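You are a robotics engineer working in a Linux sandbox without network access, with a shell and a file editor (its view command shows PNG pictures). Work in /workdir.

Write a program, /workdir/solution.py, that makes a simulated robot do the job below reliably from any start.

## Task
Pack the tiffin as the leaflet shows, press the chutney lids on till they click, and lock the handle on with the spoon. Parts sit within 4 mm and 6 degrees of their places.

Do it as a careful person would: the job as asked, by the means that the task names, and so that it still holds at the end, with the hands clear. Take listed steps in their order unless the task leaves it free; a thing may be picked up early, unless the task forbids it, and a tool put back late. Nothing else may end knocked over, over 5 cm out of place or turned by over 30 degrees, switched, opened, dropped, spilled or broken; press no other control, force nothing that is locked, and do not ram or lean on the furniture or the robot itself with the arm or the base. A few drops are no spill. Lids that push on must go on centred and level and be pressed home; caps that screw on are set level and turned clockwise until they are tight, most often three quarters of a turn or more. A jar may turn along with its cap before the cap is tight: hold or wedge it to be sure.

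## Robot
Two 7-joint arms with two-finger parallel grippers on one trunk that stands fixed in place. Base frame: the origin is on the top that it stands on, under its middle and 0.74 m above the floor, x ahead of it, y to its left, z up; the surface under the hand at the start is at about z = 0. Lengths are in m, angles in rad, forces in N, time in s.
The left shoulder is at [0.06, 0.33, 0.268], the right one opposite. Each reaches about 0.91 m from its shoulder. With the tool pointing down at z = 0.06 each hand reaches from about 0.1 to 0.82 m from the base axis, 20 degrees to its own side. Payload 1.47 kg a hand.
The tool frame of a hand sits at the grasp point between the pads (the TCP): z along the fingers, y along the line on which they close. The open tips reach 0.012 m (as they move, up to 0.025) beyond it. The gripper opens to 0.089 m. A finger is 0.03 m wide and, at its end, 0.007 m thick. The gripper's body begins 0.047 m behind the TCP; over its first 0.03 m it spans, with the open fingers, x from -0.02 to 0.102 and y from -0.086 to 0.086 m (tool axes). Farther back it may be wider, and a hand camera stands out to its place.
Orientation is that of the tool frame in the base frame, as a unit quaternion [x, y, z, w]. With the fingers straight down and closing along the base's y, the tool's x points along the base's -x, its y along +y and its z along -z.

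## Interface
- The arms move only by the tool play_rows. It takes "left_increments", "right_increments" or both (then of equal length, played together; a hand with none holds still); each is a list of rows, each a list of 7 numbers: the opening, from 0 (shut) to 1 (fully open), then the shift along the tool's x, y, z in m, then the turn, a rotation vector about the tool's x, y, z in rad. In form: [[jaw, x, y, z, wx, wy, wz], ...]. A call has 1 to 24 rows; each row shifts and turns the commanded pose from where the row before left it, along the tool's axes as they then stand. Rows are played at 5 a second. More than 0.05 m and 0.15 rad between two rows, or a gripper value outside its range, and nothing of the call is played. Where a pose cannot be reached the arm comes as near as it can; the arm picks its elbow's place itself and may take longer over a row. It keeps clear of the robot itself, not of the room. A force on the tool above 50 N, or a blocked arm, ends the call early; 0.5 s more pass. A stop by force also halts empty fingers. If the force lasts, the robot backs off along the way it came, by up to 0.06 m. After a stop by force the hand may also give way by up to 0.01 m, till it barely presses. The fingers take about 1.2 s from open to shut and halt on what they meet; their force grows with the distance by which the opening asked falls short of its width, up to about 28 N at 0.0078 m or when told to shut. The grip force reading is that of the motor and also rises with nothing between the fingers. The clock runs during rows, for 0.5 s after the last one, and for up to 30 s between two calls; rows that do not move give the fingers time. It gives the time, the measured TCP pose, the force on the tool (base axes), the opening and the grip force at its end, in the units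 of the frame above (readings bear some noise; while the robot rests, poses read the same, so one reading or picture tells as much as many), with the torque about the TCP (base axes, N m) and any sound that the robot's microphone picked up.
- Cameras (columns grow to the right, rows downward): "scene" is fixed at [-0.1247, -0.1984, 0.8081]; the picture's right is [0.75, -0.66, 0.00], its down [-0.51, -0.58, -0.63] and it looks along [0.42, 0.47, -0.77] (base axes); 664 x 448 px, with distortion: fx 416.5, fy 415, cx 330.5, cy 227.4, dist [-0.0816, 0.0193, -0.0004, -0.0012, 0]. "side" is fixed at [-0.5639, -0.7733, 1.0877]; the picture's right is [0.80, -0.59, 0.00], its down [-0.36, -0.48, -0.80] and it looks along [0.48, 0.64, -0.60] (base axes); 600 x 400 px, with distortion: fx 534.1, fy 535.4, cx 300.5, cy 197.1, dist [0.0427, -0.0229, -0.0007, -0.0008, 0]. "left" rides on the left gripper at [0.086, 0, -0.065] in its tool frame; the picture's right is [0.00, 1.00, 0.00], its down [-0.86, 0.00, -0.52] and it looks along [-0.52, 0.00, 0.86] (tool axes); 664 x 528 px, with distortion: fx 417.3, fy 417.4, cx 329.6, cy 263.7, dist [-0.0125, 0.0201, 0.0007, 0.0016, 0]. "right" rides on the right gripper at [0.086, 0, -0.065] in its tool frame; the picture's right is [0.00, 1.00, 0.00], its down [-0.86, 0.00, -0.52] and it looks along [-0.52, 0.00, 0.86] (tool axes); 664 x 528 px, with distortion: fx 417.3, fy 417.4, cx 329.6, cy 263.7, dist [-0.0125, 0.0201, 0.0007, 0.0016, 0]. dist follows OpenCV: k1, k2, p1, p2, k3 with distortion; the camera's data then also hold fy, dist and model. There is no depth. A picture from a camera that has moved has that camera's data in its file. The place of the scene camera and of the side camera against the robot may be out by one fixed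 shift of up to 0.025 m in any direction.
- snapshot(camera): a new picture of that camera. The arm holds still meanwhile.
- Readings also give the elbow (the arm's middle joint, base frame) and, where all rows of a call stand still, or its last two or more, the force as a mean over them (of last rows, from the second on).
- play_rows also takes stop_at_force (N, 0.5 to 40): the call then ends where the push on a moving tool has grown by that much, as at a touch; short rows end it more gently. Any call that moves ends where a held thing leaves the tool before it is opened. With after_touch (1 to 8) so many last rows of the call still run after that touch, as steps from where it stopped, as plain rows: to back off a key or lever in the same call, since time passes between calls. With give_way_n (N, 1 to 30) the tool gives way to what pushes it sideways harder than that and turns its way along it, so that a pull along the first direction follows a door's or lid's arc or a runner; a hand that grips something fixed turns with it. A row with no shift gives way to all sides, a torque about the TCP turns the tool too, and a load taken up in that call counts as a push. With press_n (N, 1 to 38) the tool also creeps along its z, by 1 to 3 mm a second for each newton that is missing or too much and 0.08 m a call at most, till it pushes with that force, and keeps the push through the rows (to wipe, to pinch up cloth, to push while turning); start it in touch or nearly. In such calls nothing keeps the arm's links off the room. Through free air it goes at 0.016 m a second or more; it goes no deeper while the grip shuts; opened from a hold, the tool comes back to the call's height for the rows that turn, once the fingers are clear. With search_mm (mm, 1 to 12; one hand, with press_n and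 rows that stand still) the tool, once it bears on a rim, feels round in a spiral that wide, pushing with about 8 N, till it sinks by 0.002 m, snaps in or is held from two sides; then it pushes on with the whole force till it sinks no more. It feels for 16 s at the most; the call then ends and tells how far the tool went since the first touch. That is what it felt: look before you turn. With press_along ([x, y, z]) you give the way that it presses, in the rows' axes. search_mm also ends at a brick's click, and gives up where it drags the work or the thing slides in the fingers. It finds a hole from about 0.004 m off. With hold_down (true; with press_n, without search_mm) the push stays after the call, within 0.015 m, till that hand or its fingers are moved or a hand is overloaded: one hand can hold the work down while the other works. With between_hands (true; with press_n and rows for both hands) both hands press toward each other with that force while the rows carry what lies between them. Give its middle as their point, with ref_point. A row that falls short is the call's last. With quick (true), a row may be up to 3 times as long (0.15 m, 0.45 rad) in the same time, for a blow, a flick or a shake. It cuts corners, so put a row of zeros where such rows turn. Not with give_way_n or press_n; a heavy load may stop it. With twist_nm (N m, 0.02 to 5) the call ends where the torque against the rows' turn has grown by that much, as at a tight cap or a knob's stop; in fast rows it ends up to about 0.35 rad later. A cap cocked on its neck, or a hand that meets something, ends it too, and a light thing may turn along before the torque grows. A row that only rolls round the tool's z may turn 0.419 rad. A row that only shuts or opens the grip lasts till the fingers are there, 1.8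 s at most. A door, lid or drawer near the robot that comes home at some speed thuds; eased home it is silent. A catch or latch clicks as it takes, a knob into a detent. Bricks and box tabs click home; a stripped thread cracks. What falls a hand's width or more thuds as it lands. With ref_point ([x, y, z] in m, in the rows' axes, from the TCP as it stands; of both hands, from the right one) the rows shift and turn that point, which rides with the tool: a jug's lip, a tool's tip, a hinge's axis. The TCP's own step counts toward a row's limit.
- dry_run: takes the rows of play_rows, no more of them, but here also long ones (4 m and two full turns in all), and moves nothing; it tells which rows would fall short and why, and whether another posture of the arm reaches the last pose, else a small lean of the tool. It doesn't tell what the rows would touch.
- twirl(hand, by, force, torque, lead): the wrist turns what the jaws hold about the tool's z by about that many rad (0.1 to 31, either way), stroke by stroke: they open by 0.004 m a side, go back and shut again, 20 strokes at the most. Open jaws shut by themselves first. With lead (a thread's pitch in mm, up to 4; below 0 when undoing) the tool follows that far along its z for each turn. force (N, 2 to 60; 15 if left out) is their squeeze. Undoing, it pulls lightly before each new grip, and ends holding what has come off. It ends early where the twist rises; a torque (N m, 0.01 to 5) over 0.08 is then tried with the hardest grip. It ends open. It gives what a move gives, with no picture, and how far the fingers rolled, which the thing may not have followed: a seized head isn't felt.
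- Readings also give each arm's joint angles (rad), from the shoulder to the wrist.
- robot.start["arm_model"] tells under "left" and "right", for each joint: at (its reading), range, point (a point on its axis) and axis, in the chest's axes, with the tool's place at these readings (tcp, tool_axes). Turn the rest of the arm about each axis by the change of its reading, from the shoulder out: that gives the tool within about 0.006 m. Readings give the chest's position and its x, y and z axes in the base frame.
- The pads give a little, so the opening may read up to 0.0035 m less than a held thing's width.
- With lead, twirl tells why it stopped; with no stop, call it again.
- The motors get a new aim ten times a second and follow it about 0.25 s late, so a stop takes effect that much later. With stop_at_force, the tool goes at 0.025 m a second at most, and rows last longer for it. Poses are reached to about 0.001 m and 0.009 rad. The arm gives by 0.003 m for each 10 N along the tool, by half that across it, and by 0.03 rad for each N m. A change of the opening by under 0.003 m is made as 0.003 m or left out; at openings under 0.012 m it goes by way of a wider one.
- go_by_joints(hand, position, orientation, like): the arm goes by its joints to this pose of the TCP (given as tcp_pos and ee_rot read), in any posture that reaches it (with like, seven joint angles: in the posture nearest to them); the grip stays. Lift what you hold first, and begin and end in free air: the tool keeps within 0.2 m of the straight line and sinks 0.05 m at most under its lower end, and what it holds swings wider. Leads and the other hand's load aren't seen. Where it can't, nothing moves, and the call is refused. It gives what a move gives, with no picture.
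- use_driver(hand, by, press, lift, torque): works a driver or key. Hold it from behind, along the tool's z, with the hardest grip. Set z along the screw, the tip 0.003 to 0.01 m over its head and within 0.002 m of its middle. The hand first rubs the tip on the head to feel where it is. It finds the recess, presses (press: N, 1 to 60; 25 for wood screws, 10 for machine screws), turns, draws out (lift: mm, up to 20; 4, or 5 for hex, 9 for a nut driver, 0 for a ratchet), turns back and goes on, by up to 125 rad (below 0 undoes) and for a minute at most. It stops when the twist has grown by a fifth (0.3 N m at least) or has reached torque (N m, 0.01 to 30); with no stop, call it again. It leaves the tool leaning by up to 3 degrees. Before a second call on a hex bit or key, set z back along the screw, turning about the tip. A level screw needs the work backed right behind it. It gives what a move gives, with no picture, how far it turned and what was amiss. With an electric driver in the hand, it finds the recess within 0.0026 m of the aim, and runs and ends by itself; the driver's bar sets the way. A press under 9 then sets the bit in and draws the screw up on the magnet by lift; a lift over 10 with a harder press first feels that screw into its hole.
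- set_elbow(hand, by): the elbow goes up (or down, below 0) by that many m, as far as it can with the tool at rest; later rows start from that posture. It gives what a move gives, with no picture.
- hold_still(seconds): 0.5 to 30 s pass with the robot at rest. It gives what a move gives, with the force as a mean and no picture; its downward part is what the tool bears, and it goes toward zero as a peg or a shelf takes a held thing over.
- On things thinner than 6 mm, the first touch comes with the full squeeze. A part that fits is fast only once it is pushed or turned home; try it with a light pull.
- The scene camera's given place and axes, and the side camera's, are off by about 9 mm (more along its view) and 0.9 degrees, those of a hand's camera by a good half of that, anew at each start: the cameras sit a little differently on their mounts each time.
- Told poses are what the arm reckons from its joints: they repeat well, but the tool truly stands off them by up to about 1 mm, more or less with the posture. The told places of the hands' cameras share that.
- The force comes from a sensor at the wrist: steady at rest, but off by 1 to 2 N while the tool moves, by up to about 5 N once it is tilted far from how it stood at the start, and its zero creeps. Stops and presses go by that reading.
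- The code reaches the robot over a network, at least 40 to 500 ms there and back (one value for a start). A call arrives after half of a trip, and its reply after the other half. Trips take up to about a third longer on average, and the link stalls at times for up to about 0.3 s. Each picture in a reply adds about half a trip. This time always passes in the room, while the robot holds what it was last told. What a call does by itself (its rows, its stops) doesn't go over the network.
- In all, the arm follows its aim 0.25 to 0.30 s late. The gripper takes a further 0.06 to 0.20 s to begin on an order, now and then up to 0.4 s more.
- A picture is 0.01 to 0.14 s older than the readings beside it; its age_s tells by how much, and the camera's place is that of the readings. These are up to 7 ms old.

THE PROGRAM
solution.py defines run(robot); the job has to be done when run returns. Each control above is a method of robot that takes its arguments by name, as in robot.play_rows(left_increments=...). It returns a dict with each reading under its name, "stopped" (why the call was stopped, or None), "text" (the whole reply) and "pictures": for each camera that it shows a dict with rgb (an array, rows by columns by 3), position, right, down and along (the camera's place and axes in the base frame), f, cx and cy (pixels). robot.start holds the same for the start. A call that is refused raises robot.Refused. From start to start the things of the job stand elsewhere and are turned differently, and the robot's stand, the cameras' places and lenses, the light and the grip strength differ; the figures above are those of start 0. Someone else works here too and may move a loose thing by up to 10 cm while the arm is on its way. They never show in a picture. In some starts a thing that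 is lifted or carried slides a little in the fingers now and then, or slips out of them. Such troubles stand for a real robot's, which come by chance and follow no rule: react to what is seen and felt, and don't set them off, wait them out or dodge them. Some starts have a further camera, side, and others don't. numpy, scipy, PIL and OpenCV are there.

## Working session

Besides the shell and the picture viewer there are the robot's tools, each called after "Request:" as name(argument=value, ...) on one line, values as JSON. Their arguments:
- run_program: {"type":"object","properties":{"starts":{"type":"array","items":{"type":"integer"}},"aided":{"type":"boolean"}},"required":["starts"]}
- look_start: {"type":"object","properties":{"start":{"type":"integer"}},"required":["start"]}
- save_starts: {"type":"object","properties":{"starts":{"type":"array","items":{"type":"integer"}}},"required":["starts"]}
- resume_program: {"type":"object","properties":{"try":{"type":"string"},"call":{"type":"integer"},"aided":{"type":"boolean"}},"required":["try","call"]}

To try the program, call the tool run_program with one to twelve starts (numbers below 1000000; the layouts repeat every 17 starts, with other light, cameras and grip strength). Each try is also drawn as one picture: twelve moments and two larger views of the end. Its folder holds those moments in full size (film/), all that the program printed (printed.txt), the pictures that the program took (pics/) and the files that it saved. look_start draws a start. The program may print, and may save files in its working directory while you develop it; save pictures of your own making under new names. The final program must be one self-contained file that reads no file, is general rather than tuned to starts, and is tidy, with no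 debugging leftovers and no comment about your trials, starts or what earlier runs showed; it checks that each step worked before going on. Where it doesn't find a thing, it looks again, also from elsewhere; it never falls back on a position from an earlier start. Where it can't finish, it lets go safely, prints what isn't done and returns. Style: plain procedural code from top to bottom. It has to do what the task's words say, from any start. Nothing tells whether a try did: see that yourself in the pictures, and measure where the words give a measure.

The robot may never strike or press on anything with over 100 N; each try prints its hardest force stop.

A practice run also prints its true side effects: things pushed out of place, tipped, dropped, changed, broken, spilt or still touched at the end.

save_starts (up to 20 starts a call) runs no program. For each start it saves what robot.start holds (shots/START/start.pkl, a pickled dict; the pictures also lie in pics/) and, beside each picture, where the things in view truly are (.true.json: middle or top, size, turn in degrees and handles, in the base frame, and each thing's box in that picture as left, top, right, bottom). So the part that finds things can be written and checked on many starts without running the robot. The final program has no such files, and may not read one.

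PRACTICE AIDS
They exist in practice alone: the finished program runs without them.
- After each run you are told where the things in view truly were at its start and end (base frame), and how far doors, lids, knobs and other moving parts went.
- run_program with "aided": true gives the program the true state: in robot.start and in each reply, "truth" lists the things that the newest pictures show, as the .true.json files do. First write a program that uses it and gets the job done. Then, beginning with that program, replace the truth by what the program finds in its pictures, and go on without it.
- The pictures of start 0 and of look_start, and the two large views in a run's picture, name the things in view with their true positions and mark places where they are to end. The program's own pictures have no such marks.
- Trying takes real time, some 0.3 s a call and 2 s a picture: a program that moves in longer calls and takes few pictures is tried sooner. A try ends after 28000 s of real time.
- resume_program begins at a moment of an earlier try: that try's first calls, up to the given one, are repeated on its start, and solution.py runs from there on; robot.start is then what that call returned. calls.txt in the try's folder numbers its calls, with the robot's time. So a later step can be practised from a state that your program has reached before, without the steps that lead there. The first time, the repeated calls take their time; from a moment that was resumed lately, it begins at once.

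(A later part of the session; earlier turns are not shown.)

Request:
run_program(starts=[17,18,19,20,21,22], aided=true)

```text
start 17: the program ran to its end; ended at 1426 s after 697 calls; force stops 0; side effects: none; picture: runs/019_start17/film.png
truly, at the start (base frame, m): tiffin carrier middle [0.254, 0.364, 0.09], turned -90.0 degrees; two-part tiffin tin middle [0.098, 0.518, 0.025], turned 175.0 degrees; two-part tiffin tin middle [0.176, 0.673, 0.025], turned -169.0 degrees; four-part tiffin tin middle [0.386, 0.739, 0.025], turned 137.0 degrees; shallow tiffin cover middle [0.396, 0.47, 0.009], turned -89.0 degrees; carrying handle middle [0.411, 0.322, 0.025], turned -2.0 degrees; locking spoon middle [0.45, 0.132, 0.019], turned -87.0 degrees; cheela roll middle [0.236, 0.238, 0.015], turned -4.0 degrees; cheela roll middle [0.233, 0.179, 0.015], turned 1.0 degrees; laddu middle [0.2, 0.121, 0.019], turned 88.0 degrees; laddu middle [0.197, 0.059, 0.019], turned 158.0 degrees; laddu middle [0.262, 0.118, 0.019], turned -132.0 degrees; laddu middle [0.259, 0.056, 0.019], turned -62.0 degrees; mint chutney pot middle [0.125, -0.072, 0.014], turned -137.0 degrees; tomato chutney pot middle [0.381, 0.171, 0.014], turned 24.0 degrees; chutney pot lid middle [0.628, 0.04, 0.005], turned 91.0 degrees
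truly, at the end (base frame, m): tiffin carrier middle [0.254, 0.365, 0.09], turned -89.0 degrees; two-part tiffin tin middle [0.255, 0.366, 0.073], turned 91.0 degrees; two-part tiffin tin middle [0.254, 0.365, 0.029], turned 91.0 degrees; four-part tiffin tin middle [0.255, 0.366, 0.117], turned -89.0 degrees; shallow tiffin cover middle [0.396, 0.47, 0.009], turned -89.0 degrees; carrying handle middle [0.411, 0.322, 0.025], turned -2.0 degrees; locking spoon middle [0.45, 0.132, 0.019], turned -87.0 degrees; cheela roll middle [0.236, 0.366, 0.021], turned -88.0 degrees; cheela roll middle [0.274, 0.365, 0.021], turned -89.0 degrees; laddu middle [0.271, 0.393, 0.112], turned 64.0 degrees; laddu middle [0.235, 0.388, 0.112], turned -103.0 degrees; laddu middle [0.278, 0.345, 0.112], turned -66.0 degrees; laddu middle [0.265, 0.064, 0.018], turned -58.0 degrees; mint chutney pot middle [0.225, 0.365, 0.068], turned 134.0 degrees; tomato chutney pot middle [0.281, 0.366, 0.068], turned -155.0 degrees; chutney pot lid middle [0.225, 0.365, 0.08], turned -88.0 degrees
[1426] no way third laddu
Not done: third laddu
{'left the tool': 1, ' plan ': 20}
lower l [0. 1. 0.]; 1roll l [ 0.3 -0. 0. ] y-1.0; 2roll l [-1.3 0. 0. ]; middle l [ 1. -1. -0.]; red pot l [ 0.5 -0.5 0. ]; green pot l [ 0.5 -0.5 0. ]; red lid l None; green lid l [ 0.5 -2.5 -0. ]; upper l [-1. -1. 0.]; 1laddu l [-5.6 1.7 -0.5] t15; 1laddu l [-5.6 0.7 -0.5] t18; 1laddu l [-6.5 3.7 -1.5] t35; 1laddu l [-2.6 0.7 -1.5] t35; 2laddu l [-3.3 4.4 -0.5] t13; 2laddu l [-2.3 4.4 -0.5] t21; 2laddu l [-1.3 3.4 -1.5] t35; 3laddu l [-5.7 -4.5 -1.5] t35; 3laddu l [-5.7 -4.5 -1.5] t35

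start 18: the program ran to its end; ended at 1494 s after 819 calls; force stops 0; side effects: none; picture: runs/019_start18/film.png
truly, at the start (base frame, m): tiffin carrier middle [0.249, 0.307, 0.09], turned -83.0 degrees; two-part tiffin tin middle [0.196, 0.485, 0.025], turned 16.0 degrees; two-part tiffin tin middle [0.236, 0.679, 0.025], turned -130.0 degrees; four-part tiffin tin middle [0.459, 0.607, 0.025], turned -98.0 degrees; shallow tiffin cover middle [0.435, 0.398, 0.009], turned -108.0 degrees; carrying handle middle [0.441, 0.238, 0.025], turned 4.0 degrees; locking spoon middle [0.433, 0.0, 0.019], turned -89.0 degrees; cheela roll middle [0.236, 0.155, 0.015], turned -23.0 degrees; cheela roll middle [0.215, 0.099, 0.015], turned -18.0 degrees; laddu middle [0.165, 0.054, 0.019], turned 69.0 degrees; laddu middle [0.143, -0.004, 0.019], turned 139.0 degrees; laddu middle [0.223, 0.032, 0.019], turned -151.0 degrees; laddu middle [0.201, -0.026, 0.019], turned -81.0 degrees; mint chutney pot middle [0.555, 0.045, 0.014], turned -1.0 degrees; tomato chutney pot middle [0.495, -0.065, 0.014], turned 173.0 degrees; chutney pot lid middle [0.36, -0.053, 0.005], turned -92.0 degrees
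truly, at the end (base frame, m): tiffin carrier middle [0.25, 0.307, 0.09], turned -82.0 degrees; two-part tiffin tin middle [0.251, 0.307, 0.029], turned -82.0 degrees; two-part tiffin tin middle [0.236, 0.679, 0.025], turned -130.0 degrees; four-part tiffin tin middle [0.459, 0.607, 0.025], turned -98.0 degrees; shallow tiffin cover middle [0.435, 0.398, 0.009], turned -108.0 degrees; carrying handle middle [0.441, 0.238, 0.025], turned 4.0 degrees; locking spoon middle [0.433, 0.0, 0.019], turned -89.0 degrees; cheela roll middle [0.27, 0.309, 0.021], turned -82.0 degrees; cheela roll middle [0.219, 0.113, 0.015], turned -17.0 degrees; laddu middle [0.156, 0.054, 0.018], turned 73.0 degrees; laddu middle [0.144, -0.003, 0.019], turned 139.0 degrees; laddu middle [0.231, 0.028, 0.018], turned -147.0 degrees; laddu middle [0.209, -0.02, 0.018], turned -77.0 degrees; mint chutney pot middle [0.555, 0.045, 0.014], turned -1.0 degrees; tomato chutney pot middle [0.495, -0.065, 0.014], turned 173.0 degrees; chutney pot lid middle [0.36, -0.053, 0.005], turned -92.0 degrees
Not done: second roll
{'FAILED': 12, 'search': 60, 'left the tool': 1, ' plan ': 16}
lower l [0.1 1. 0. ]; 1roll r [0.8 1.1 0. ]; 2roll r [ 0.8 39.1 0. ]; 2roll r [ 0.8 39.1 0. ]; 2roll r [ 0.8 39.1 0. ]; 2roll r [ 0.8 39.1 0. ]; 2roll r [ 0.8 39.1 0. ]; 2roll r [ 0.8 39.1 0. ]; 2roll r [ 0.8 39.1 0. ]; 2roll r [ 0.8 39.1 0. ]; 2roll r [ 0.8 39.1 0. ]; 2roll r [ 0.8 39.1 0. ]; 2roll r [ 0.8 39.1 0. ]; 2roll r [ 0.8 39.1 0. ]

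start 19: the program ran to its end; ended at 1510 s after 816 calls; force stops 0; side effects: none; picture: runs/019_start19/film.png
truly, at the start (base frame, m): tiffin carrier middle [0.257, 0.213, 0.09], turned 25.0 degrees; two-part tiffin tin middle [0.208, 0.401, 0.025], turned 80.0 degrees; two-part tiffin tin middle [0.222, 0.595, 0.025], turned 169.0 degrees; four-part tiffin tin middle [0.463, 0.556, 0.025], turned 17.0 degrees; shallow tiffin cover middle [0.449, 0.304, 0.009], turned -70.0 degrees; carrying handle middle [0.464, 0.159, 0.025], turned 0.0 degrees; locking spoon middle [0.446, -0.107, 0.019], turned -83.0 degrees; cheela roll middle [0.284, 0.056, 0.015], turned -2.0 degrees; cheela roll middle [0.284, -0.004, 0.015], turned 3.0 degrees; laddu middle [0.253, -0.063, 0.019], turned 90.0 degrees; laddu middle [0.253, -0.125, 0.019], turned 160.0 degrees; laddu middle [0.315, -0.063, 0.019], turned -130.0 degrees; laddu middle [0.315, -0.125, 0.019], turned -60.0 degrees; mint chutney pot middle [0.076, 0.159, 0.014], turned -172.0 degrees; tomato chutney pot middle [0.585, -0.073, 0.014], turned 130.0 degrees; chutney pot lid middle [0.618, -0.163, 0.005], turned 76.0 degrees
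truly, at the end (base frame, m): tiffin carrier middle [0.257, 0.213, 0.09], turned 25.0 degrees; two-part tiffin tin middle [0.208, 0.401, 0.025], turned 80.0 degrees; two-part tiffin tin middle [0.258, 0.213, 0.029], turned -156.0 degrees; four-part tiffin tin middle [0.463, 0.556, 0.025], turned 17.0 degrees; shallow tiffin cover middle [0.449, 0.304, 0.009], turned -70.0 degrees; carrying handle middle [0.464, 0.159, 0.025], turned 0.0 degrees; locking spoon middle [0.446, -0.107, 0.019], turned -83.0 degrees; cheela roll middle [0.28, 0.054, 0.016], turned -2.0 degrees; cheela roll middle [0.284, -0.004, 0.015], turned 3.0 degrees; laddu middle [0.245, -0.067, 0.018], turned 94.0 degrees; laddu middle [0.254, -0.134, 0.018], turned 163.0 degrees; laddu middle [0.324, -0.065, 0.018], turned -126.0 degrees; laddu middle [0.32, -0.117, 0.018], turned -56.0 degrees; mint chutney pot middle [0.076, 0.159, 0.014], turned -172.0 degrees; tomato chutney pot middle [0.585, -0.073, 0.014], turned 130.0 degrees; chutney pot lid middle [0.618, -0.163, 0.005], turned 76.0 degrees
Not done: first roll
{'FAILED': 12, 'search': 72, 'left the tool': 1, ' plan ': 15}
lower l [ 0.9 -0.4 0. ] y-1.0; 1roll r [ -43.2 -173.2 -6. ] y-27.0; 1roll r [ -43.2 -173.2 -6. ] y-27.0; 1roll r [ -42.4 -171.4 -6. ] y-27.0; 1roll r [ -41.9 -170.5 -6. ] y-27.0; 1roll r [ -41.1 -168.7 -6. ] y-26.0; 1roll r [ -40.7 -167.7 -6. ] y-26.0; 1roll r [ -46.5 -166.1 -6. ] y-27.0; 1roll r [ -50.2 -178.7 -5. ] y-27.0 t70; 1roll r [ -48. -176.4 -5. ] y-27.0 t70; 1roll r [ -47.6 -175.5 -5. ] y-27.0 t70; 1roll r [ -46.8 -173.7 -5. ] y-27.0 t70; 1roll r [ -46.4 -172.8 -5. ] y-27.0 t70

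start 20: the program ran to its end; ended at 1566 s after 732 calls; force stops 0; side effects: none; picture: runs/019_start20/film.png
truly, at the start (base frame, m): tiffin carrier middle [0.295, 0.005, 0.09], turned -87.0 degrees; two-part tiffin tin middle [0.228, 0.185, 0.025], turned 70.0 degrees; two-part tiffin tin middle [0.218, 0.373, 0.025], turned 118.0 degrees; four-part tiffin tin middle [0.5, 0.364, 0.025], turned -94.0 degrees; shallow tiffin cover middle [0.436, 0.17, 0.009], turned -79.0 degrees; carrying handle middle [0.459, -0.034, 0.025], turned 2.0 degrees; locking spoon middle [0.489, -0.243, 0.019], turned -89.0 degrees; cheela roll middle [0.322, -0.168, 0.015], turned -1.0 degrees; cheela roll middle [0.323, -0.228, 0.015], turned 4.0 degrees; laddu middle [0.293, -0.287, 0.019], turned 91.0 degrees; laddu middle [0.293, -0.349, 0.019], turned 161.0 degrees; laddu middle [0.355, -0.286, 0.019], turned -129.0 degrees; laddu middle [0.355, -0.348, 0.019], turned -59.0 degrees; mint chutney pot middle [0.436, -0.15, 0.014], turned 88.0 degrees; tomato chutney pot middle [0.085, -0.205, 0.014], turned -88.0 degrees; chutney pot lid middle [0.582, -0.243, 0.005], turned -152.0 degrees
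truly, at the end (base frame, m): tiffin carrier middle [0.295, 0.004, 0.09], turned -87.0 degrees; two-part tiffin tin middle [0.295, 0.004, 0.073], turned 94.0 degrees; two-part tiffin tin middle [0.295, 0.005, 0.029], turned 93.0 degrees; four-part tiffin tin middle [0.295, 0.005, 0.117], turned 94.0 degrees; shallow tiffin cover middle [0.436, 0.17, 0.009], turned -79.0 degrees; carrying handle middle [0.459, -0.034, 0.025], turned 2.0 degrees; locking spoon middle [0.489, -0.243, 0.019], turned -89.0 degrees; cheela roll middle [0.276, 0.005, 0.021], turned 93.0 degrees; cheela roll middle [0.314, 0.006, 0.021], turned -87.0 degrees; laddu middle [0.285, -0.291, 0.018], turned 95.0 degrees; laddu middle [0.311, 0.025, 0.113], turned 107.0 degrees; laddu middle [0.271, 0.024, 0.112], turned 125.0 degrees; laddu middle [0.318, -0.015, 0.112], turned 105.0 degrees; mint chutney pot middle [0.267, 0.0, 0.068], turned -43.0 degrees; tomato chutney pot middle [0.324, 0.006, 0.068], turned -160.0 degrees; chutney pot lid middle [0.267, 0.0, 0.08], turned 106.0 degrees
[1565] no way third laddu
Not done: third laddu
{'search': 22, ' plan ': 25}
lower l [0. 0. 0.] y-1.0; 1roll l [-1. 0.1 0. ]; 2roll l [-1. 0. 0.] y-1.0; middle r [ 0. 0. -0.]; red pot l [-0.5 0.6 0. ]; green pot l [ 1.5 -0.6 0. ]; red lid r None; green lid r [ 3.5 0.3 -0. ]; upper l [-1. 0.1 0. ] y1.0; 1laddu r [-0.1 -5.1 -1.5] t29; 1laddu r [ 0.1 -2.1 -1.5] t35; 1laddu r [-1.9 -1. -1.5] t35; 2laddu r [ 3.7 -2.1 -0.5] t14; 2laddu r [ 4.6 -5.1 -1.5] t32; 2laddu r [ 0.8 -0.9 -1.5] t35; 3laddu r [ 1.9 -4.9 -0.5] t16; 3laddu r [ 1.9 -4.9 -0.5] t16; 3laddu r [ 1.9 -4.9 -0.5] t16

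start 21: the program ran to its end; ended at 1614 s after 760 calls; force stops 0; side effects: none; picture: runs/019_start21/film.png
truly, at the start (base frame, m): tiffin carrier middle [0.132, 0.089, 0.09], turned 10.0 degrees; two-part tiffin tin middle [0.249, 0.271, 0.025], turned -104.0 degrees; two-part tiffin tin middle [0.144, 0.485, 0.025], turned -116.0 degrees; four-part tiffin tin middle [0.37, 0.441, 0.025], turned 7.0 degrees; shallow tiffin cover middle [0.407, 0.268, 0.009], turned -95.0 degrees; carrying handle middle [0.316, 0.126, 0.025], turned -5.0 degrees; locking spoon middle [0.459, -0.131, 0.019], turned -90.0 degrees; cheela roll middle [0.216, -0.062, 0.015], turned 12.0 degrees; cheela roll middle [0.23, -0.12, 0.015], turned 17.0 degrees; laddu middle [0.214, -0.185, 0.019], turned 104.0 degrees; laddu middle [0.229, -0.245, 0.019], turned 174.0 degrees; laddu middle [0.275, -0.17, 0.019], turned -116.0 degrees; laddu middle [0.29, -0.23, 0.019], turned -46.0 degrees; mint chutney pot middle [0.383, -0.095, 0.014], turned 86.0 degrees; tomato chutney pot middle [0.558, -0.272, 0.014], turned 1.0 degrees; chutney pot lid middle [0.407, 0.009, 0.005], turned 103.0 degrees
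truly, at the end (base frame, m): tiffin carrier middle [0.133, 0.086, 0.09], turned 10.0 degrees; two-part tiffin tin middle [0.133, 0.085, 0.029], turned 10.0 degrees; two-part tiffin tin middle [0.144, 0.485, 0.025], turned -116.0 degrees; four-part tiffin tin middle [0.37, 0.441, 0.025], turned 7.0 degrees; shallow tiffin cover middle [0.407, 0.268, 0.009], turned -95.0 degrees; carrying handle middle [0.316, 0.126, 0.025], turned -5.0 degrees; locking spoon middle [0.459, -0.131, 0.019], turned -90.0 degrees; cheela roll middle [0.212, -0.043, 0.015], turned 11.0 degrees; cheela roll middle [0.231, -0.12, 0.015], turned 17.0 degrees; laddu middle [0.208, -0.191, 0.018], turned 108.0 degrees; laddu middle [0.232, -0.253, 0.018], turned 177.0 degrees; laddu middle [0.283, -0.171, 0.018], turned -113.0 degrees; laddu middle [0.292, -0.222, 0.018], turned -43.0 degrees; mint chutney pot middle [0.383, -0.095, 0.014], turned 86.0 degrees; tomato chutney pot middle [0.558, -0.272, 0.014], turned 1.0 degrees; chutney pot lid middle [0.407, 0.009, 0.005], turned 103.0 degrees
Not done: first roll
{'FAILED': 12, 'search': 72, 'left the tool': 1, ' plan ': 14}
lower r [-0.2 -1. 0. ]; 1roll r [ 56. -179.2 -6. ] y2.0; 1roll r [ 56.4 -177.2 -6. ] y2.0; 1roll r [ 55.6 -176. -6. ] y2.0; 1roll r [ 55.9 -174.1 -6. ] y2.0; 1roll r [ 55.3 -171.9 -6. ] y2.0; 1roll r [ 55.6 -170. -6. ] y2.0; 1roll r [ 54.8 -168.8 -6. ] y2.0; 1roll r [ 55.2 -166.8 -6. ] y1.0; 1roll r [ 55.3 -165.8 -6. ] y1.0; 1roll r [ 55.7 -163.9 -6. ] y1.0; 1roll r [ 54.9 -162.7 -6. ] y1.0; 1roll r [ 55.4 -159.8 -6. ] y1.0

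start 22: the program ran to its end; ended at 1426 s after 696 calls; force stops 0; side effects: none; picture: runs/019_start22/film.png
truly, at the start (base frame, m): tiffin carrier middle [0.27, 0.11, 0.09], turned -83.0 degrees; two-part tiffin tin middle [0.213, 0.286, 0.025], turned -76.0 degrees; two-part tiffin tin middle [0.157, 0.48, 0.025], turned -7.0 degrees; four-part tiffin tin middle [0.468, 0.462, 0.025], turned 1.0 degrees; shallow tiffin cover middle [0.456, 0.273, 0.009], turned -99.0 degrees; carrying handle middle [0.446, 0.125, 0.025], turned -2.0 degrees; locking spoon middle [0.499, -0.137, 0.019], turned -93.0 degrees; cheela roll middle [0.198, -0.048, 0.015], turned -4.0 degrees; cheela roll middle [0.196, -0.108, 0.015], turned 1.0 degrees; laddu middle [0.163, -0.166, 0.019], turned 88.0 degrees; laddu middle [0.162, -0.228, 0.019], turned 158.0 degrees; laddu middle [0.225, -0.168, 0.019], turned -132.0 degrees; laddu middle [0.224, -0.23, 0.019], turned -62.0 degrees; mint chutney pot middle [0.34, -0.27, 0.014], turned 82.0 degrees; tomato chutney pot middle [0.542, -0.302, 0.014], turned 7.0 degrees; chutney pot lid middle [0.602, -0.164, 0.005], turned 96.0 degrees
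truly, at the end (base frame, m): tiffin carrier middle [0.267, 0.109, 0.09], turned -82.0 degrees; two-part tiffin tin middle [0.267, 0.109, 0.029], turned -83.0 degrees; two-part tiffin tin middle [0.267, 0.109, 0.073], turned -82.0 degrees; four-part tiffin tin middle [0.267, 0.109, 0.117], turned -83.0 degrees; shallow tiffin cover middle [0.456, 0.273, 0.009], turned -99.0 degrees; carrying handle middle [0.446, 0.125, 0.025], turned -2.0 degrees; locking spoon middle [0.499, -0.137, 0.019], turned -93.0 degrees; cheela roll middle [0.286, 0.112, 0.021], turned -84.0 degrees; cheela roll middle [0.248, 0.107, 0.021], turned 97.0 degrees; laddu middle [0.286, 0.135, 0.112], turned -119.0 degrees; laddu middle [0.244, 0.085, 0.112], turned -144.0 degrees; laddu middle [0.291, 0.09, 0.112], turned -58.0 degrees; laddu middle [0.243, 0.129, 0.112], turned -99.0 degrees; mint chutney pot middle [0.24, 0.104, 0.068], turned 30.0 degrees; tomato chutney pot middle [0.297, 0.114, 0.068], turned 45.0 degrees; chutney pot lid middle [0.24, 0.104, 0.08], turned 163.0 degrees
[1425] no way fourth laddu
Not done: fourth laddu
{'search': 23, 'left the tool': 3, ' plan ': 23}
lower r [-1.3 -1.8 0. ]; 1roll r [-1.6 -1.6 0. ] y-1.0; 2roll r [-0.8 -1.1 0. ]; middle l [ 0. 0. -0.]; red pot r [0.1 0.8 0. ]; green pot r [0.2 1.2 0. ]; red lid r None; green lid r [ 1.2 1.1 -0. ]; upper l [0. 0. 0.] y-1.0; 1laddu l [-1.4 2.4 -1.5] t35; 1laddu l [ 0.2 -0.9 -1.5] t35; 2laddu l [-1.4 6.1 -0.5] t25; 2laddu l [-1.9 3.1 -1.5] t35; 2laddu l [-1. 2. -1.5] t35; 3laddu l [-3.9 1.8 -1.5] t35; 3laddu l [-1.1 0.4 -1.5] t35; 4laddu l [-1.4 -4.1 -1.5] t35; 4laddu l [-1.4 -4.1 -1.5] t35
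```

```bash
cd /workdir; grep -n -E "grip|hold|FAILED|track" runs/019_start18/log.txt | grep -v inspect | head -30; echo; grep -n -E "grip|hold|FAILED|track" runs/019_start19/log.txt | grep -v inspect| head -20; echo;  grep -n -E "grip|hold|FAILED|track" runs/019_start21/log.txt | grep -v inspect| head -20
```

```text
124:[203.9]  track lower tin 0.88 moved [-0.3  0.2  0.  -0.   0.   3.2] true [-1.   0.3  0.1] y-0.0 t0/0 pick lower tin
127:[210.9]  grip lower tin 0.0043 26.2 [-0.2 -0.2  0.3]
132:[223.8]   picture 33 left hold lower tin
133:[223.8]  hold lower tin 0.7 off grip [  1.2   1.1  -0.8  10.2 -13.2  17.4] true [-0.1 -1.2  0.8] y-0.3 t0/1 0.0043
134:[223.8]  track carrier 0.76 moved [-0.4  0.2  0.  -0.  -0.   1.2] true [ 0.  -1.4  0.3] y-0.4 t0/0 hold lower tin
178:[310.7]  track first roll 0.77 moved [-0.   0.2  0.  -0.  -0.  -0.9] true [ 0.4 -0.8  0. ] y-0.4 t0/0 pick first roll
181:[317.4]  grip first roll 0.0256 2.6 [-0.3 -0.1  0.3]
189:[331.4]   picture 39 right hold first roll
190:[331.4]  hold first roll 0.68 off grip [-0.9  0.5 -0.1 -0.  -4.7 -0.5] true [ 0.6 -0.7 -0.9] y0.1 t0/0 0.0256
191:[331.4]  track lower tin 0.92 moved [-0.1 -0.   0.   0.   0.  -1.2] true [-1.   0.3 -0.4] y0.1 t0/0 hold first roll
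194:[340.1]   picture 40 right hold first roll
195:[340.1]  hold first roll 0.57 off grip [ -0.6   0.6  -0.1  -0.  -15.5  -0.3] true [ 0.2 -0.8 -0.3] y0.1 t0/1 0.0256
196:[340.1]  track lower tin 0.53 moved [-0.5  0.2  0.   0.  -0.  -0.7] true [-0.6  0.1 -0.4] y0.1 t0/0 hold first roll
226:[388.8]  track second roll 0.79 moved [ 0.  -0.1  0.  -0.  -0.  -1.5] true [ 0.1 -0.7  0. ] y-0.4 t0/0 pick second roll
230:[397.2]  grip second roll 0.0252 0.1 [-0.4  0.   0.1]
235:[410.1]   picture 44 right hold second roll
236:[410.1]  hold second roll 0.0 off grip [ -3.7   0.7  -0.8   0.   48.6 -24.2] true [  13.3  -38.9 -176.8] y1.3 t0/3 0.0248
239:[413.0]   picture 45 right hold second roll
240:[413.0]  hold second roll 0.07 off grip [  6.3   0.    0.3  -0.   26.9 -27.2] true [  -0.1  -38.5 -178.4] y1.5 t0/2 0.0248
243:[415.2] ! FAILED second roll [-0.6 38.4 -0.1] y-0.0 t0/0
287:[487.2]  track second roll 0.52 moved [ 0.8  0.4  0.   0.  -0.   2.7] true [-0.5  1.2 -0.1] y-0.5 t0/0 pick second roll
290:[493.8]  grip second roll 0.0252 0.0 [-0.3  0.5  0.4]
296:[506.5]   picture 53 right hold second roll
297:[506.5]  hold second roll 0.05 off grip [-1.3  2.6 -0.6  0.  29.9 28.3] true [   5.6  -41.  -177.3] y-1.5 t0/2 0.0252
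300:[509.5]   picture 54 right hold second roll
301:[509.5]  hold second roll 0.05 off grip [-2.   1.9 -0.6  0.  52.5  5.7] true [  11.   -40.2 -177. ] y-0.2 t0/3 0.0252
304:[511.6] ! FAILED second roll [-0.5 38.3 -0.2] y0.1 t0/0
349:[585.4]  track second roll 0.48 moved [ 0.8  0.4  0.   0.  -0.  -0.1] true [0.2 0.7 0.1] y0.2 t0/0 pick second roll
352:[592.1]  grip second roll 0.0252 0.1 [-0.8  0.   0.5]
358:[604.9]   picture 62 right hold second roll

129:[224.7]  track lower tin 0.78 moved [ 0.1  0.4 -0.   0.   0.   0. ] true [-0.1 -1.5  0.9] y0.2 t0/0 pick lower tin
132:[231.7]  grip lower tin 0.0043 26.5 [-0.2  0.4 -0.2]
137:[245.8]   picture 33 left hold lower tin
138:[245.8]  hold lower tin 0.81 off grip [ -1.1   1.1  -1.4   9.6  -0.5 -14.3] true [ 1.3 -0.3  1.4] y-0.0 t0/1 0.0043
139:[245.8]  track carrier 0.77 moved [-0.2  0.2  0.   0.  -0.  -5.4] true [ 0.  -0.7  2. ] y0.4 t0/0 hold lower tin
179:[321.3]  track first roll 0.79 moved [ 0.2  1.   0.  -0.  -0.  -2.1] true [-0.6 -0.6  1.8] y-0.2 t0/0 pick first roll
183:[329.7]  grip first roll 0.0252 0.4 [ 0.2  0.4 -0.6]
190:[342.8]   picture 39 right hold first roll
191:[342.8]  hold first roll 0.05 off grip [  2.1  -0.5   0.3  -0.   12.3 -37.1] true [  34.8  173.3 -183.8] y-24.0 t0/1 0.0252
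194:[345.7]   picture 40 right hold first roll
195:[345.7]  hold first roll 0.03 off grip [  1.6  -0.5  -0.1  -0.   62.1 -28.3] true [  45.3  173.1 -181.2] y-24.5 t0/4 0.0252
198:[347.8] ! FAILED first roll [ -41.1 -171.4   -5.5] y-26.1 t0/0
244:[426.0]  track first roll 0.58 moved [ 0.4 -0.7  0.   0.  -0.  -6.5] true [-0.2  0.9  0.6] y-0.3 t0/0 pick first roll
247:[432.8]  grip first roll 0.0252 0.3 [ 0.4  0.7 -0.2]
254:[449.0]   picture 48 right hold first roll
255:[449.0]  hold first roll -0.05 off grip [-0.3  1.9 -0.5  0.  78.5 12.1] true [ -27.8 -172.5 -186.1] y-26.8 t0/4 0.0252
258:[452.0]   picture 49 right hold first roll
259:[452.0]  hold first roll -0.09 off grip [-1.1  1.5 -0.4  0.  58.9  0.3] true [ -28.4 -172.5 -185.5] y-26.1 t0/3 0.0252
262:[454.1] ! FAILED first roll [ -39.6 -171.    -5.6] y-26.1 t0/0
308:[530.5]  track first roll 0.58 moved [-0.2 -1.8  0.  -0.  -0.  -2.1] true [0.6 0.4 0.4] y-0.3 t0/0 pick first roll

125:[246.0]  track lower tin 0.86 moved [ 0.6  1.1 -0.   0.   0.  -2.1] true [ 0.6  0.1 -0.9] y0.1 t0/0 pick lower tin
128:[253.9]  grip lower tin 0.0043 25.5 [-0.1  0.   0.1]
135:[270.7]   picture 33 right hold lower tin
136:[270.7]  hold lower tin 0.74 off grip [ 0.8 -0.9  0.6 -3.1 -3.8  4. ] true [-0.6  0.1  0.4] y-0.0 t0/0 0.0043
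137:[270.7]  track carrier 0.64 moved [-0.2 -0.1  0.   0.  -0.   5.6] true [-0.7 -0.5  0. ] y-0.1 t0/0 hold lower tin
164:[335.4]  track first roll 0.8 moved [-0.2  0.   0.  -0.  -0.  -1.5] true [ 0.5  0.1 -0.3] y0.2 t0/0 pick first roll
168:[345.0]  grip first roll 0.0251 0.3 [ 0.4 -0.2  0.2]
175:[361.2]   picture 37 right hold first roll
176:[361.2]  hold first roll -0.01 off grip [  2.4  -1.6   0.4  -0.  -70.9  -2.4] true [ -72.1  178.1 -179.7] y2.5 t0/4 0.0251
179:[365.4]   picture 38 right hold first roll
180:[365.4]  hold first roll -0.08 off grip [ 0.1 -1.5 -0.  -0.  -9.4  1. ] true [ -58.7  178.3 -183.5] y2.3 t0/1 0.0251
183:[368.4] ! FAILED first roll [  57.1 -176.7   -6.3] y2.4 t0/0
222:[443.2]  track first roll 0.63 moved [ 0.6  0.4  0.  -0.  -0.  -1.3] true [0.1 1.6 0.2] y0.2 t0/0 pick first roll
225:[451.1]  grip first roll 0.0251 0.0 [0.2 0.1 0.5]
233:[467.3]   picture 46 right hold first roll
234:[467.3]  hold first roll 0.01 off grip [  4.6  -0.8   0.4  -0.  -42.1 -14.7] true [ -71.9  176.2 -181.6] y3.4 t0/2 0.0251
237:[471.4]   picture 47 right hold first roll
238:[471.4]  hold first roll -0.03 off grip [  1.5  -1.5   0.6  -0.  -64.2  -9. ] true [ -71.7  177.3 -180.4] y3.1 t0/4 0.0251
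241:[474.5] ! FAILED first roll [  57.5 -176.4   -6. ] y2.5 t0/0
280:[549.1]  track first roll 0.61 moved [ 0.5  0.1  0.   0.  -0.  -0.8] true [-0.3  1.4 -0.1] y0.3 t0/0 pick first roll
```

```bash
cd /workdir && for r in 016 017 018 019; do grep -H -E "grip .* roll" runs/${r}_start*/log.txt | awk -F: '{print $1, $2}' | sed 's/runs\///; s/\/log.txt//' | awk '{c[$1]++; if (c[$1]<=3) print}'; done; sed -n 172,192p runs/019_start19/log.txt | cut -c1-220; echo;  grep -n -B9 -A6 "grip first roll" runs/018_start19/log.txt | cut -c1-220
```

```text
018_start17 [306.1]  grip first roll 0.0257 1.7 [ 0.1 -0.2  0.3]
018_start17 [387.3]  grip second roll 0.0257 1.9 [-0.2  0.1  0.3]
018_start18 [315.6]  grip first roll 0.0252 2.1 [-0.5 -0.1  0.6]
018_start18 [413.4]  grip second roll 0.0252 2.3 [0.4 0.2 0.6]
018_start19 [298.3]  grip first roll 0.0252 1.7 [ 0.4  0.5 -0.5]
018_start19 [369.9]  grip second roll 0.0257 2.0 [0.5 0.2 0.4]
018_start20 [334.0]  grip first roll 0.0259 1.6 [-0.1  0.   0. ]
018_start20 [408.1]  grip second roll 0.0256 1.6 [0.  0.3 0. ]
018_start21 [343.9]  grip first roll 0.0243 2.3 [-0.1 -0.2  0.3]
018_start21 [420.3]  grip second roll 0.0251 1.9 [0.1 0.  1. ]
018_start22 [307.1]  grip first roll 0.0253 2.2 [ 0.2 -0.7  0.1]
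018_start22 [380.8]  grip second roll 0.0253 2.2 [ 0.1 -0.3  0.2]
019_start17 [344.5]  grip first roll 0.0257 1.8 [ 0.1  0.  -0.1]
019_start17 [434.1]  grip second roll 0.0257 1.0 [-0.2  0.3  0.3]
019_start18 [317.4]  grip first roll 0.0256 2.6 [-0.3 -0.1  0.3]
019_start18 [397.2]  grip second roll 0.0252 0.1 [-0.4  0.   0.1]
019_start18 [493.8]  grip second roll 0.0252 0.0 [-0.3  0.5  0.4]
019_start19 [329.7]  grip first roll 0.0252 0.4 [ 0.2  0.4 -0.6]
019_start19 [432.8]  grip first roll 0.0252 0.3 [ 0.4  0.7 -0.2]
019_start19 [537.1]  grip first roll 0.0247 0.4 [ 0.6  0.4 -0.3]
019_start20 [329.8]  grip first roll 0.0259 1.4 [-0.2  0.2  0. ]
019_start20 [405.6]  grip second roll 0.0256 1.8 [0.1 0.4 0.7]
019_start21 [345.0]  grip first roll 0.0251 0.3 [ 0.4 -0.2  0.2]
019_start21 [451.1]  grip first roll 0.0251 0.0 [0.2 0.1 0.5]
019_start21 [556.9]  grip first roll 0.0251 0.0 [-0.6 -0.5  0.1]
019_start22 [306.0]  grip first roll 0.0256 1.3 [ 0.  -0.6  0. ]
019_start22 [384.3]  grip second roll 0.0253 1.9 [-0.3 -0.6  0.2]
[309.5]   go right [1.24 0.42 0.   1.5  0.   1.22 0.82] 0.005 None
[309.5]   route right 0 1
[311.8]   go right [ 1.05 -0.11 -0.    2.01 -0.    1.24  1.08] 0.08 None
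[311.8]   route right 0 1
[313.6]   go right [ 1.05 -0.07 -0.    2.13  0.    1.08  1.08] 0.068 None
[320.2]   glide [283.7  56.4  91.7] [-0.6  0.3 -0.2 -2.   0.   2.2] [ 0.2  0.4 -0.5] 0.042
[321.3]   picture 38 right pick first roll
[321.3]  track first roll 0.79 moved [ 0.2  1.   0.  -0.  -0.  -2.1] true [-0.6 -0.6  1.8] y-0.2 t0/0 pick first roll
[322.9]   glide [283.4  55.4  70.7] [ 0.7 -0.7 -0.8 -2.   0.   0.1] [ 0.6  0.4 -0.6] 0.042
[326.2]   glide [283.4  55.4  35.7] [-0.1  0.  -0.4  0.   0.   0.1] [ 0.3  0.3 -0.6] 0.042
[328.5]  said play_rows stopped in row 3 (right hand): the held thing left the tool; the commanded pose is now the measured one
[329.7]  grip first roll 0.0252 0.4 [ 0.2  0.4 -0.6]
[338.4]   glide [283.3  55.4 224.5] [ 0.1  0.3 -0.9  0.   0.   0. ] [ 0.2  0.2 -0.8] 0.0252
[338.4]   route right 0 1
[339.4]   go right [ 1.05 -0.11 -0.    2.01 -0.    1.24  1.08] 0.069 None
[339.4]   route right 0 1
[340.8]   go right [1.24 0.42 0.   1.5  0.   1.22 0.82] 0.021 None
[341.7]   glide [250.6 229.3 221.5] [-0.2 -0.1 -0.3 -0.   0.   1.6] [ 0.4  0.4 -0.6] 0.0252
[342.8]   picture 39 right hold first roll
[342.8]  hold first roll 0.05 off grip [  2.1  -0.5   0.3  -0.   12.3 -37.1] true [  34.8  173.3 -183.8] y-24.0 t0/1 0.0252
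[343.8]   glide [250.6 229.3 224.5] [-0.3  0.3 -0.7 -0.   0.   1.6] [ 0.4  0.3 -0.5] 0.0252

167-[279.7]   go right [ 1.24  0.4   0.    1.36 -0.    1.38  0.82] 0.03 None
168-[279.7]   route right 0 1
169-[281.6]   go right [ 1.05 -0.07 -0.    2.13  0.    1.08  1.07] 0.052 None
170-[288.1]   glide [283.6  56.2  92.2] [ 0.4  0.4  0.3 -4.  -1.9  1.1] [ 0.7  0.4 -0.5] 0.042
171-[289.2]   picture 38 right pick first roll
172-[289.2]  track first roll 0.78 moved [ 0.3  0.8  0.  -0.  -0.  -4.8] true [-0.7 -0.6  1.3] y-0.2 t0/0 pick first roll
173-[290.9]   glide [283.3  55.5  71.2] [-0.4 -0.2 -0.  -4.  -1.9 -5.7] [ 0.4  0.6 -0.6] 0.042
174-[294.3]   glide [283.3  55.5  36.2] [-0.1 -0.1 -0.  -2.  -2.  -5.7] [ 0.5  0.4 -0.7] 0.042
175-[297.1]  said play_rows stopped in row 3 (right hand): the held thing left the tool; the commanded pose is now the measured one
176:[298.3]  grip first roll 0.0252 1.7 [ 0.4  0.5 -0.5]
177-[307.0]   glide [283.3  55.6 224.5] [ 0.6 -0.2 -0.2  0.   0.   0. ] [ 0.4  0.2 -1. ] 0.0252
178-[307.0]   route right 0 1
179-[308.7]   go right [ 1.24  0.4   0.    1.36 -0.    1.38  0.82] 0.038 None
180-[308.7]   route right 0 1
181-[310.3]   go right [ 0.72  0.5   0.69  1.49 -0.33  1.26  1.02] 0.008 None
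182-[311.1]   glide [249.9 229.3 221.5] [ 0.4 -0.3  0.2 -3.9 -0.8 -0.9] [ 0.3  0.3 -1. ] 0.0252
```

```bash
cd /workdir; ls runs/018_start19 | grep -v pkl | head; grep -n '"roll": grip' -r src src_bak1 runs/018_start19/*.py runs/019_start19/*.py 2>/dev/null; grep -n -i -B1 -A4 "left the tool" runs/018_start19/calls.txt | cut -c1-260 | head -30; echo; grep -n -i -B1 -A4 "left the tool" runs/019_start19/calls.txt | cut -c1-260 | head -30
```

```text
calls.txt
film
film.png
log.txt
pics
printed.txt
solution.py
src/m8_plan.py:33:    "roll": grip(middle_grips(33.5, (0, -8, 8)), 42, 24.8, 25, 31, lowest=44.2),
src_bak1/m8_plan.py:32:    "roll": grip(middle_grips(32, (0, -8, 8)), 42, 23, 24, 31, lowest=44.2),
runs/018_start19/solution.py:1061:    "roll": grip(middle_grips(33.5, (0, -8, 8)), 42, 24.8, 25, 31, lowest=44.2),
runs/019_start19/solution.py:1072:    "roll": grip(middle_grips(33.5, (0, -8, 8)), 42, 24.8, 25, 31, lowest=44.2),
```

```bash
cd /workdir && diff runs/018_start19/solution.py runs/019_start19/solution.py | cut -c1-200 | head -120; awk '$0 ~ /29[3-9]\.[0-9]|30[0-7]\.[0-9]/' runs/018_start19/calls.txt | cut -c1-240 | head -12; echo; awk '$0 ~ /32[5-9]\.[0-9]|33[0-8]\.[0-9]/' runs/019_start19/calls.txt | cut -c1-240 | head -12
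```

```text
198c198
<     to_arms = min(gap_between(balls, around[0]), gap_between(balls[5:], links[:3]) + 0.008)
---
>     to_arms = min(gap_between(balls, around[0]) - 0.005, gap_between(balls[5:], links[:3]) + 0.008)
201a202,207
> def doubt_about(hand, joints):
>     """A cost for how near a posture is to those that the robot has refused."""
>     offsets = [np.abs(joints - other) for side, other in state["refused"] if side == hand]
>     return sum(np.inf if offset.max() < 0.1 else 0.7 * (offset[:6].max() < 0.4) for offset in offsets)
> 
> 
216,217c222,225
<             yield abs(swing - swings[0]) + 0.01 / (least - margin + 0.004), chain[0]
<             if least > 0.025:
---
>             doubt = doubt_about(hand, chain[0])
>             if doubt < np.inf:
>                 yield abs(swing - swings[0]) + 0.01 / (least - margin + 0.004) + doubt, chain[0]
>             if least > 0.025 and not doubt:
232c240,242
<     needed = min(0.012, *(clearance(hand, joints, tool_balls, around) - 0.002 for joints in (start, end)))
---
>     if any(doubt_about(hand, joints) == np.inf for joints in pieces(hand, start, end)[:-1]):
>         return False
>     needed = min(0.014, *(clearance(hand, joints, tool_balls, around) - 0.002 for joints in (start, end)))
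263c273
<         yield best_posture(hand, stance, turned, tool_balls, around, 0.015)
---
>         yield best_posture(hand, stance, turned, tool_balls, around, 0.02)
294a305,306
>     if "left the tool" in (reply["stopped"] or ""):
>         state["slipped at"] = tool_now(state["at work"])
363a376
>         state["refused"].append((hand, joints))
850,855c863,866
<     """A posture high up and as far to the arm's own side as the room allows."""
<     around = (TRUNK_BALLS, np.zeros((0, 4)))
<     for bearing in -SENSE[hand] * np.arange(1.1, -0.5, -0.1):
<         x, y = SHOULDER[hand][:2] + 0.3 * np.array([np.cos(bearing), np.sin(bearing)])
<         joints = joints_for(hand, tool_down(x, y, 0.36, bearing + np.pi), 0)
<         if clearance(hand, joints, hand_balls(FULL_OPEN), around) > 0.045:
---
>     """A posture that leans as far to the arm's own side as the room allows, with the shoulder's slim side inward."""
>     for share in np.linspace(1, -0.1, 12):
>         joints = np.array([-1.9, 0.4 * share, 1.9 - 1.2 * share, 1.55 - 0.3 * share, 0, 1.5, 0])
>         if clearance(hand, joints, hand_balls(FULL_OPEN), (TRUNK_BALLS, np.zeros((0, 4)))) > 0.035:
1062,1063c1073,1074
<     "laddu": grip(middle_grips(38, (8, -8, 10, -10)), 46, 28, 31.6, 35.5, lowest=44.2),
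<     "packed laddu": grip(middle_grips(44.2, (8, -8, 10, -10)), 38, 28, 30.5, 35.5),
---
>     "laddu": grip(middle_grips(36.3, (8, -8, 10, -10)), 46, 28, 31.6, 35.5, lowest=44.2),
>     "packed laddu": grip(middle_grips(44.2, (6, -6, 10, -10)), 35.5, 28, 28, 33.5),
1128a1140,1141
>         if part["packed"] and part["kind"] == "laddu":
>             cost += 400 * abs(low[:3, 0] @ (seat_of(part) - part["pose"])[:3, 3])
1152,1153c1165
<             refused = any(np.abs(joints - other).max() < 0.15 for other in state["refused"])
<             if cost + effort < best[0] and not refused and clearance(hand, joints, tool_balls, around) > 4 * MM:
---
>             if cost + effort < best[0] and clearance(hand, joints, tool_balls, around) > 4 * MM:
1200c1212
<     others = posts_of_things((part["name"],)) * (1, 1, 1, 0)
---
>     others, tried, best = posts_of_things((part["name"],)) * (1, 1, 1, 0), [part["pose"]], {"cost": np.inf}
1205,1209c1217,1226
<         if gap > 0.015 and apart(spot, part["pose"]) > 0.03 and make_plan(dict(part, pose=spot), seat_of(part))["cost"] < np.inf:
<             plan = make_plan(part, spot, final=False)
<             if plan["cost"] < np.inf:
<                 return plan
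<     return {"cost": np.inf}
---
>         if gap < 0.015 or any(apart(spot, other) < 0.05 and abs(yaw_of(spot) - yaw_of(other)) < 0.1 for other in tried):
>             continue
>         tried.append(spot)
>         onward = make_plan(dict(part, pose=spot), seat_of(part))["cost"]
>         plan = make_plan(part, spot, final=False) if onward < best["cost"] else best
>         if plan["cost"] + onward < best["cost"]:
>             best = dict(plan, cost=plan["cost"] + onward)
>         if len(tried) >= (4 if best["cost"] < np.inf else 30):
>             break
>     return best
1322c1339
<         state["refused"].append(joints)
---
>         state["refused"].append((hand, joints))
1332c1349
<         state["refused"].append(joints_now(hand))
---
>         state["refused"].append((hand, joints_now(hand)))
1343c1360
<         state["refused"] += [plan["over_part"], plan["over_seat"]]
---
>         state["refused"] += [(hand, plan["over_part"]), (hand, plan["over_seat"])]
1361a1379,1388
> def height_of(hand, joints):
>     return joint_frames(hand, joints)[7][2, 3]
> 
> 
> def withdraw(hand, opening, joints):
>     """Opens the fingers and lifts the tool to the height that it has in a posture."""
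>     set_jaw(hand, opening)
>     rise_to(hand, height_of(hand, joints))
> 
> 
1363c1390
<     """Takes the part under the hand and lifts it."""
---
>     """Looks at the part under the hand and shuts the fingers on it; False, with the hand back up, if that fails."""
1365d1391
<     height = state["aim"][hand][2, 3]
1369,1370c1395,1396
<     if not track(part, [take_picture(hand)], (1 if part["packed"] else 4) * MM):
<         rise_to(hand, height)
---
>     pose = locate(part, [take_picture(hand)], (1 if part["packed"] else 4) * MM)
>     if pose is None:
1371a1398
>         withdraw(hand, plan["wide"], plan["over_part"])
1372a1400,1401
>     if not part["packed"]:
157 294.3 s play_rows
158 297.1 s play_rows
159 298.3 s play_rows
160 303.7 s play_rows
161 307.0 s play_rows

161 326.2 s play_rows
162 328.5 s play_rows
163 329.7 s play_rows
164 335.2 s play_rows
165 338.4 s play_rows
710 1326.0 s play_rows
711 1328.6 s go_by_joints
712 1328.7 s dry_run
713 1330.9 s go_by_joints
714 1332.7 s go_by_joints
715 1332.8 s dry_run
716 1338.2 s play_rows
```

```bash
cd /workdir && cat dev/build.py dev/ed.py; cp solution.py /tmp/sol_019.py; cat > solution.py <<'E'
import numpy as np
def run(robot):
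    h='right'
    def rows(op,n=3,z=0,**k):
        r=robot.play_rows(right_increments=[[op/88.8,0,0,z,0,0,0]]*n,**k);return r
    def show(tag,r):
        t=[o for o in r.get('truth',[]) if o['name'].startswith('cheela')]
        print(tag,round(r[h+'_grip_width']*1000,1),r[h+'_grasp_force'],r[h+'_ft_force'],(r['stopped'] or '')[-60:-30],[(o['centre'],o['size']) for o in t][:1])
    rows(33)
    for a in (29,28,27.5,27,26.5,26,25.5,25,24.5,24):
        show(a,rows(a,3));show('  hold',rows(a,5))
        r=rows(a,4,-0.002);show('  lifted',r)
        rows(a,4,0.002)
        rows(a+3.2)
E
```

```text
import sys,glob,re
# usage: build.py [final] [extra files...]
final='final' in sys.argv
mods=sorted(glob.glob('/workdir/src/m*.py'))
txt=''.join(open(m).read() for m in mods)
if final:
    txt=''.join(l for l in txt.splitlines(True) if not l.rstrip().endswith('#DBG')).replace('.Refused as refusal:','.Refused:')
else:
    txt+=open('/workdir/src/dbg.py').read()
    for a in sys.argv[1:]:
        if a.endswith('.pkl'):
            import pickle,zlib
            d=pickle.load(open(a,'rb'));d.pop('raw');print('resume at call',d['calls'],d['tag']);txt+='import zlib\nSAVED=zlib.decompress(%r)\n'%zlib.compress(pickle.dumps(d))
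        else: txt+=open(a).read()
open('/workdir/solution.py','w').write(txt)
print(len(txt.splitlines()),'lines')

import re
def sub(f,a,b,n=1):
    f='/workdir/src/'+[x for x in __import__('os').listdir('/workdir/src') if x.startswith(f)][0]
    s=open(f).read()
    assert a in s,(f,a)
    open(f,'w').write(s.replace(a,b) if n==0 else s.replace(a,b,n))
def put(text,after=None):
    """replace top-level functions by name in src; new ones go after the previous one"""
    import glob
    for block in re.split(r'\n\n\n(?=def )',text.strip('\n')):
        name=re.match(r'def (\w+)',block).group(1);done=False
        for target in (name,after):
            for f in glob.glob('/workdir/src/m*.py'):
                s=open(f).read()
                m=re.search(r'^def %s\(.*?(?=\n\n\n|\n?\Z)'%target,s,re.S|re.M)
                if m:
                    open(f,'w').write(s[:m.start()]+(block if target==name else m.group(0)+'\n\n\n'+block)+s[m.end():]);done=True;break
            if done:break
        assert done,name
        after=name
def drop(name):
    import glob
    for f in glob.glob('/workdir/src/m*.py'):
        s=open(f).read()
        m=re.search(r'^def %s\(.*?(\n\n\n|\Z)'%name,s,re.S|re.M)
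        if m: open(f,'w').write(s[:m.start()]+s[m.end():]);return
    assert 0,name
```

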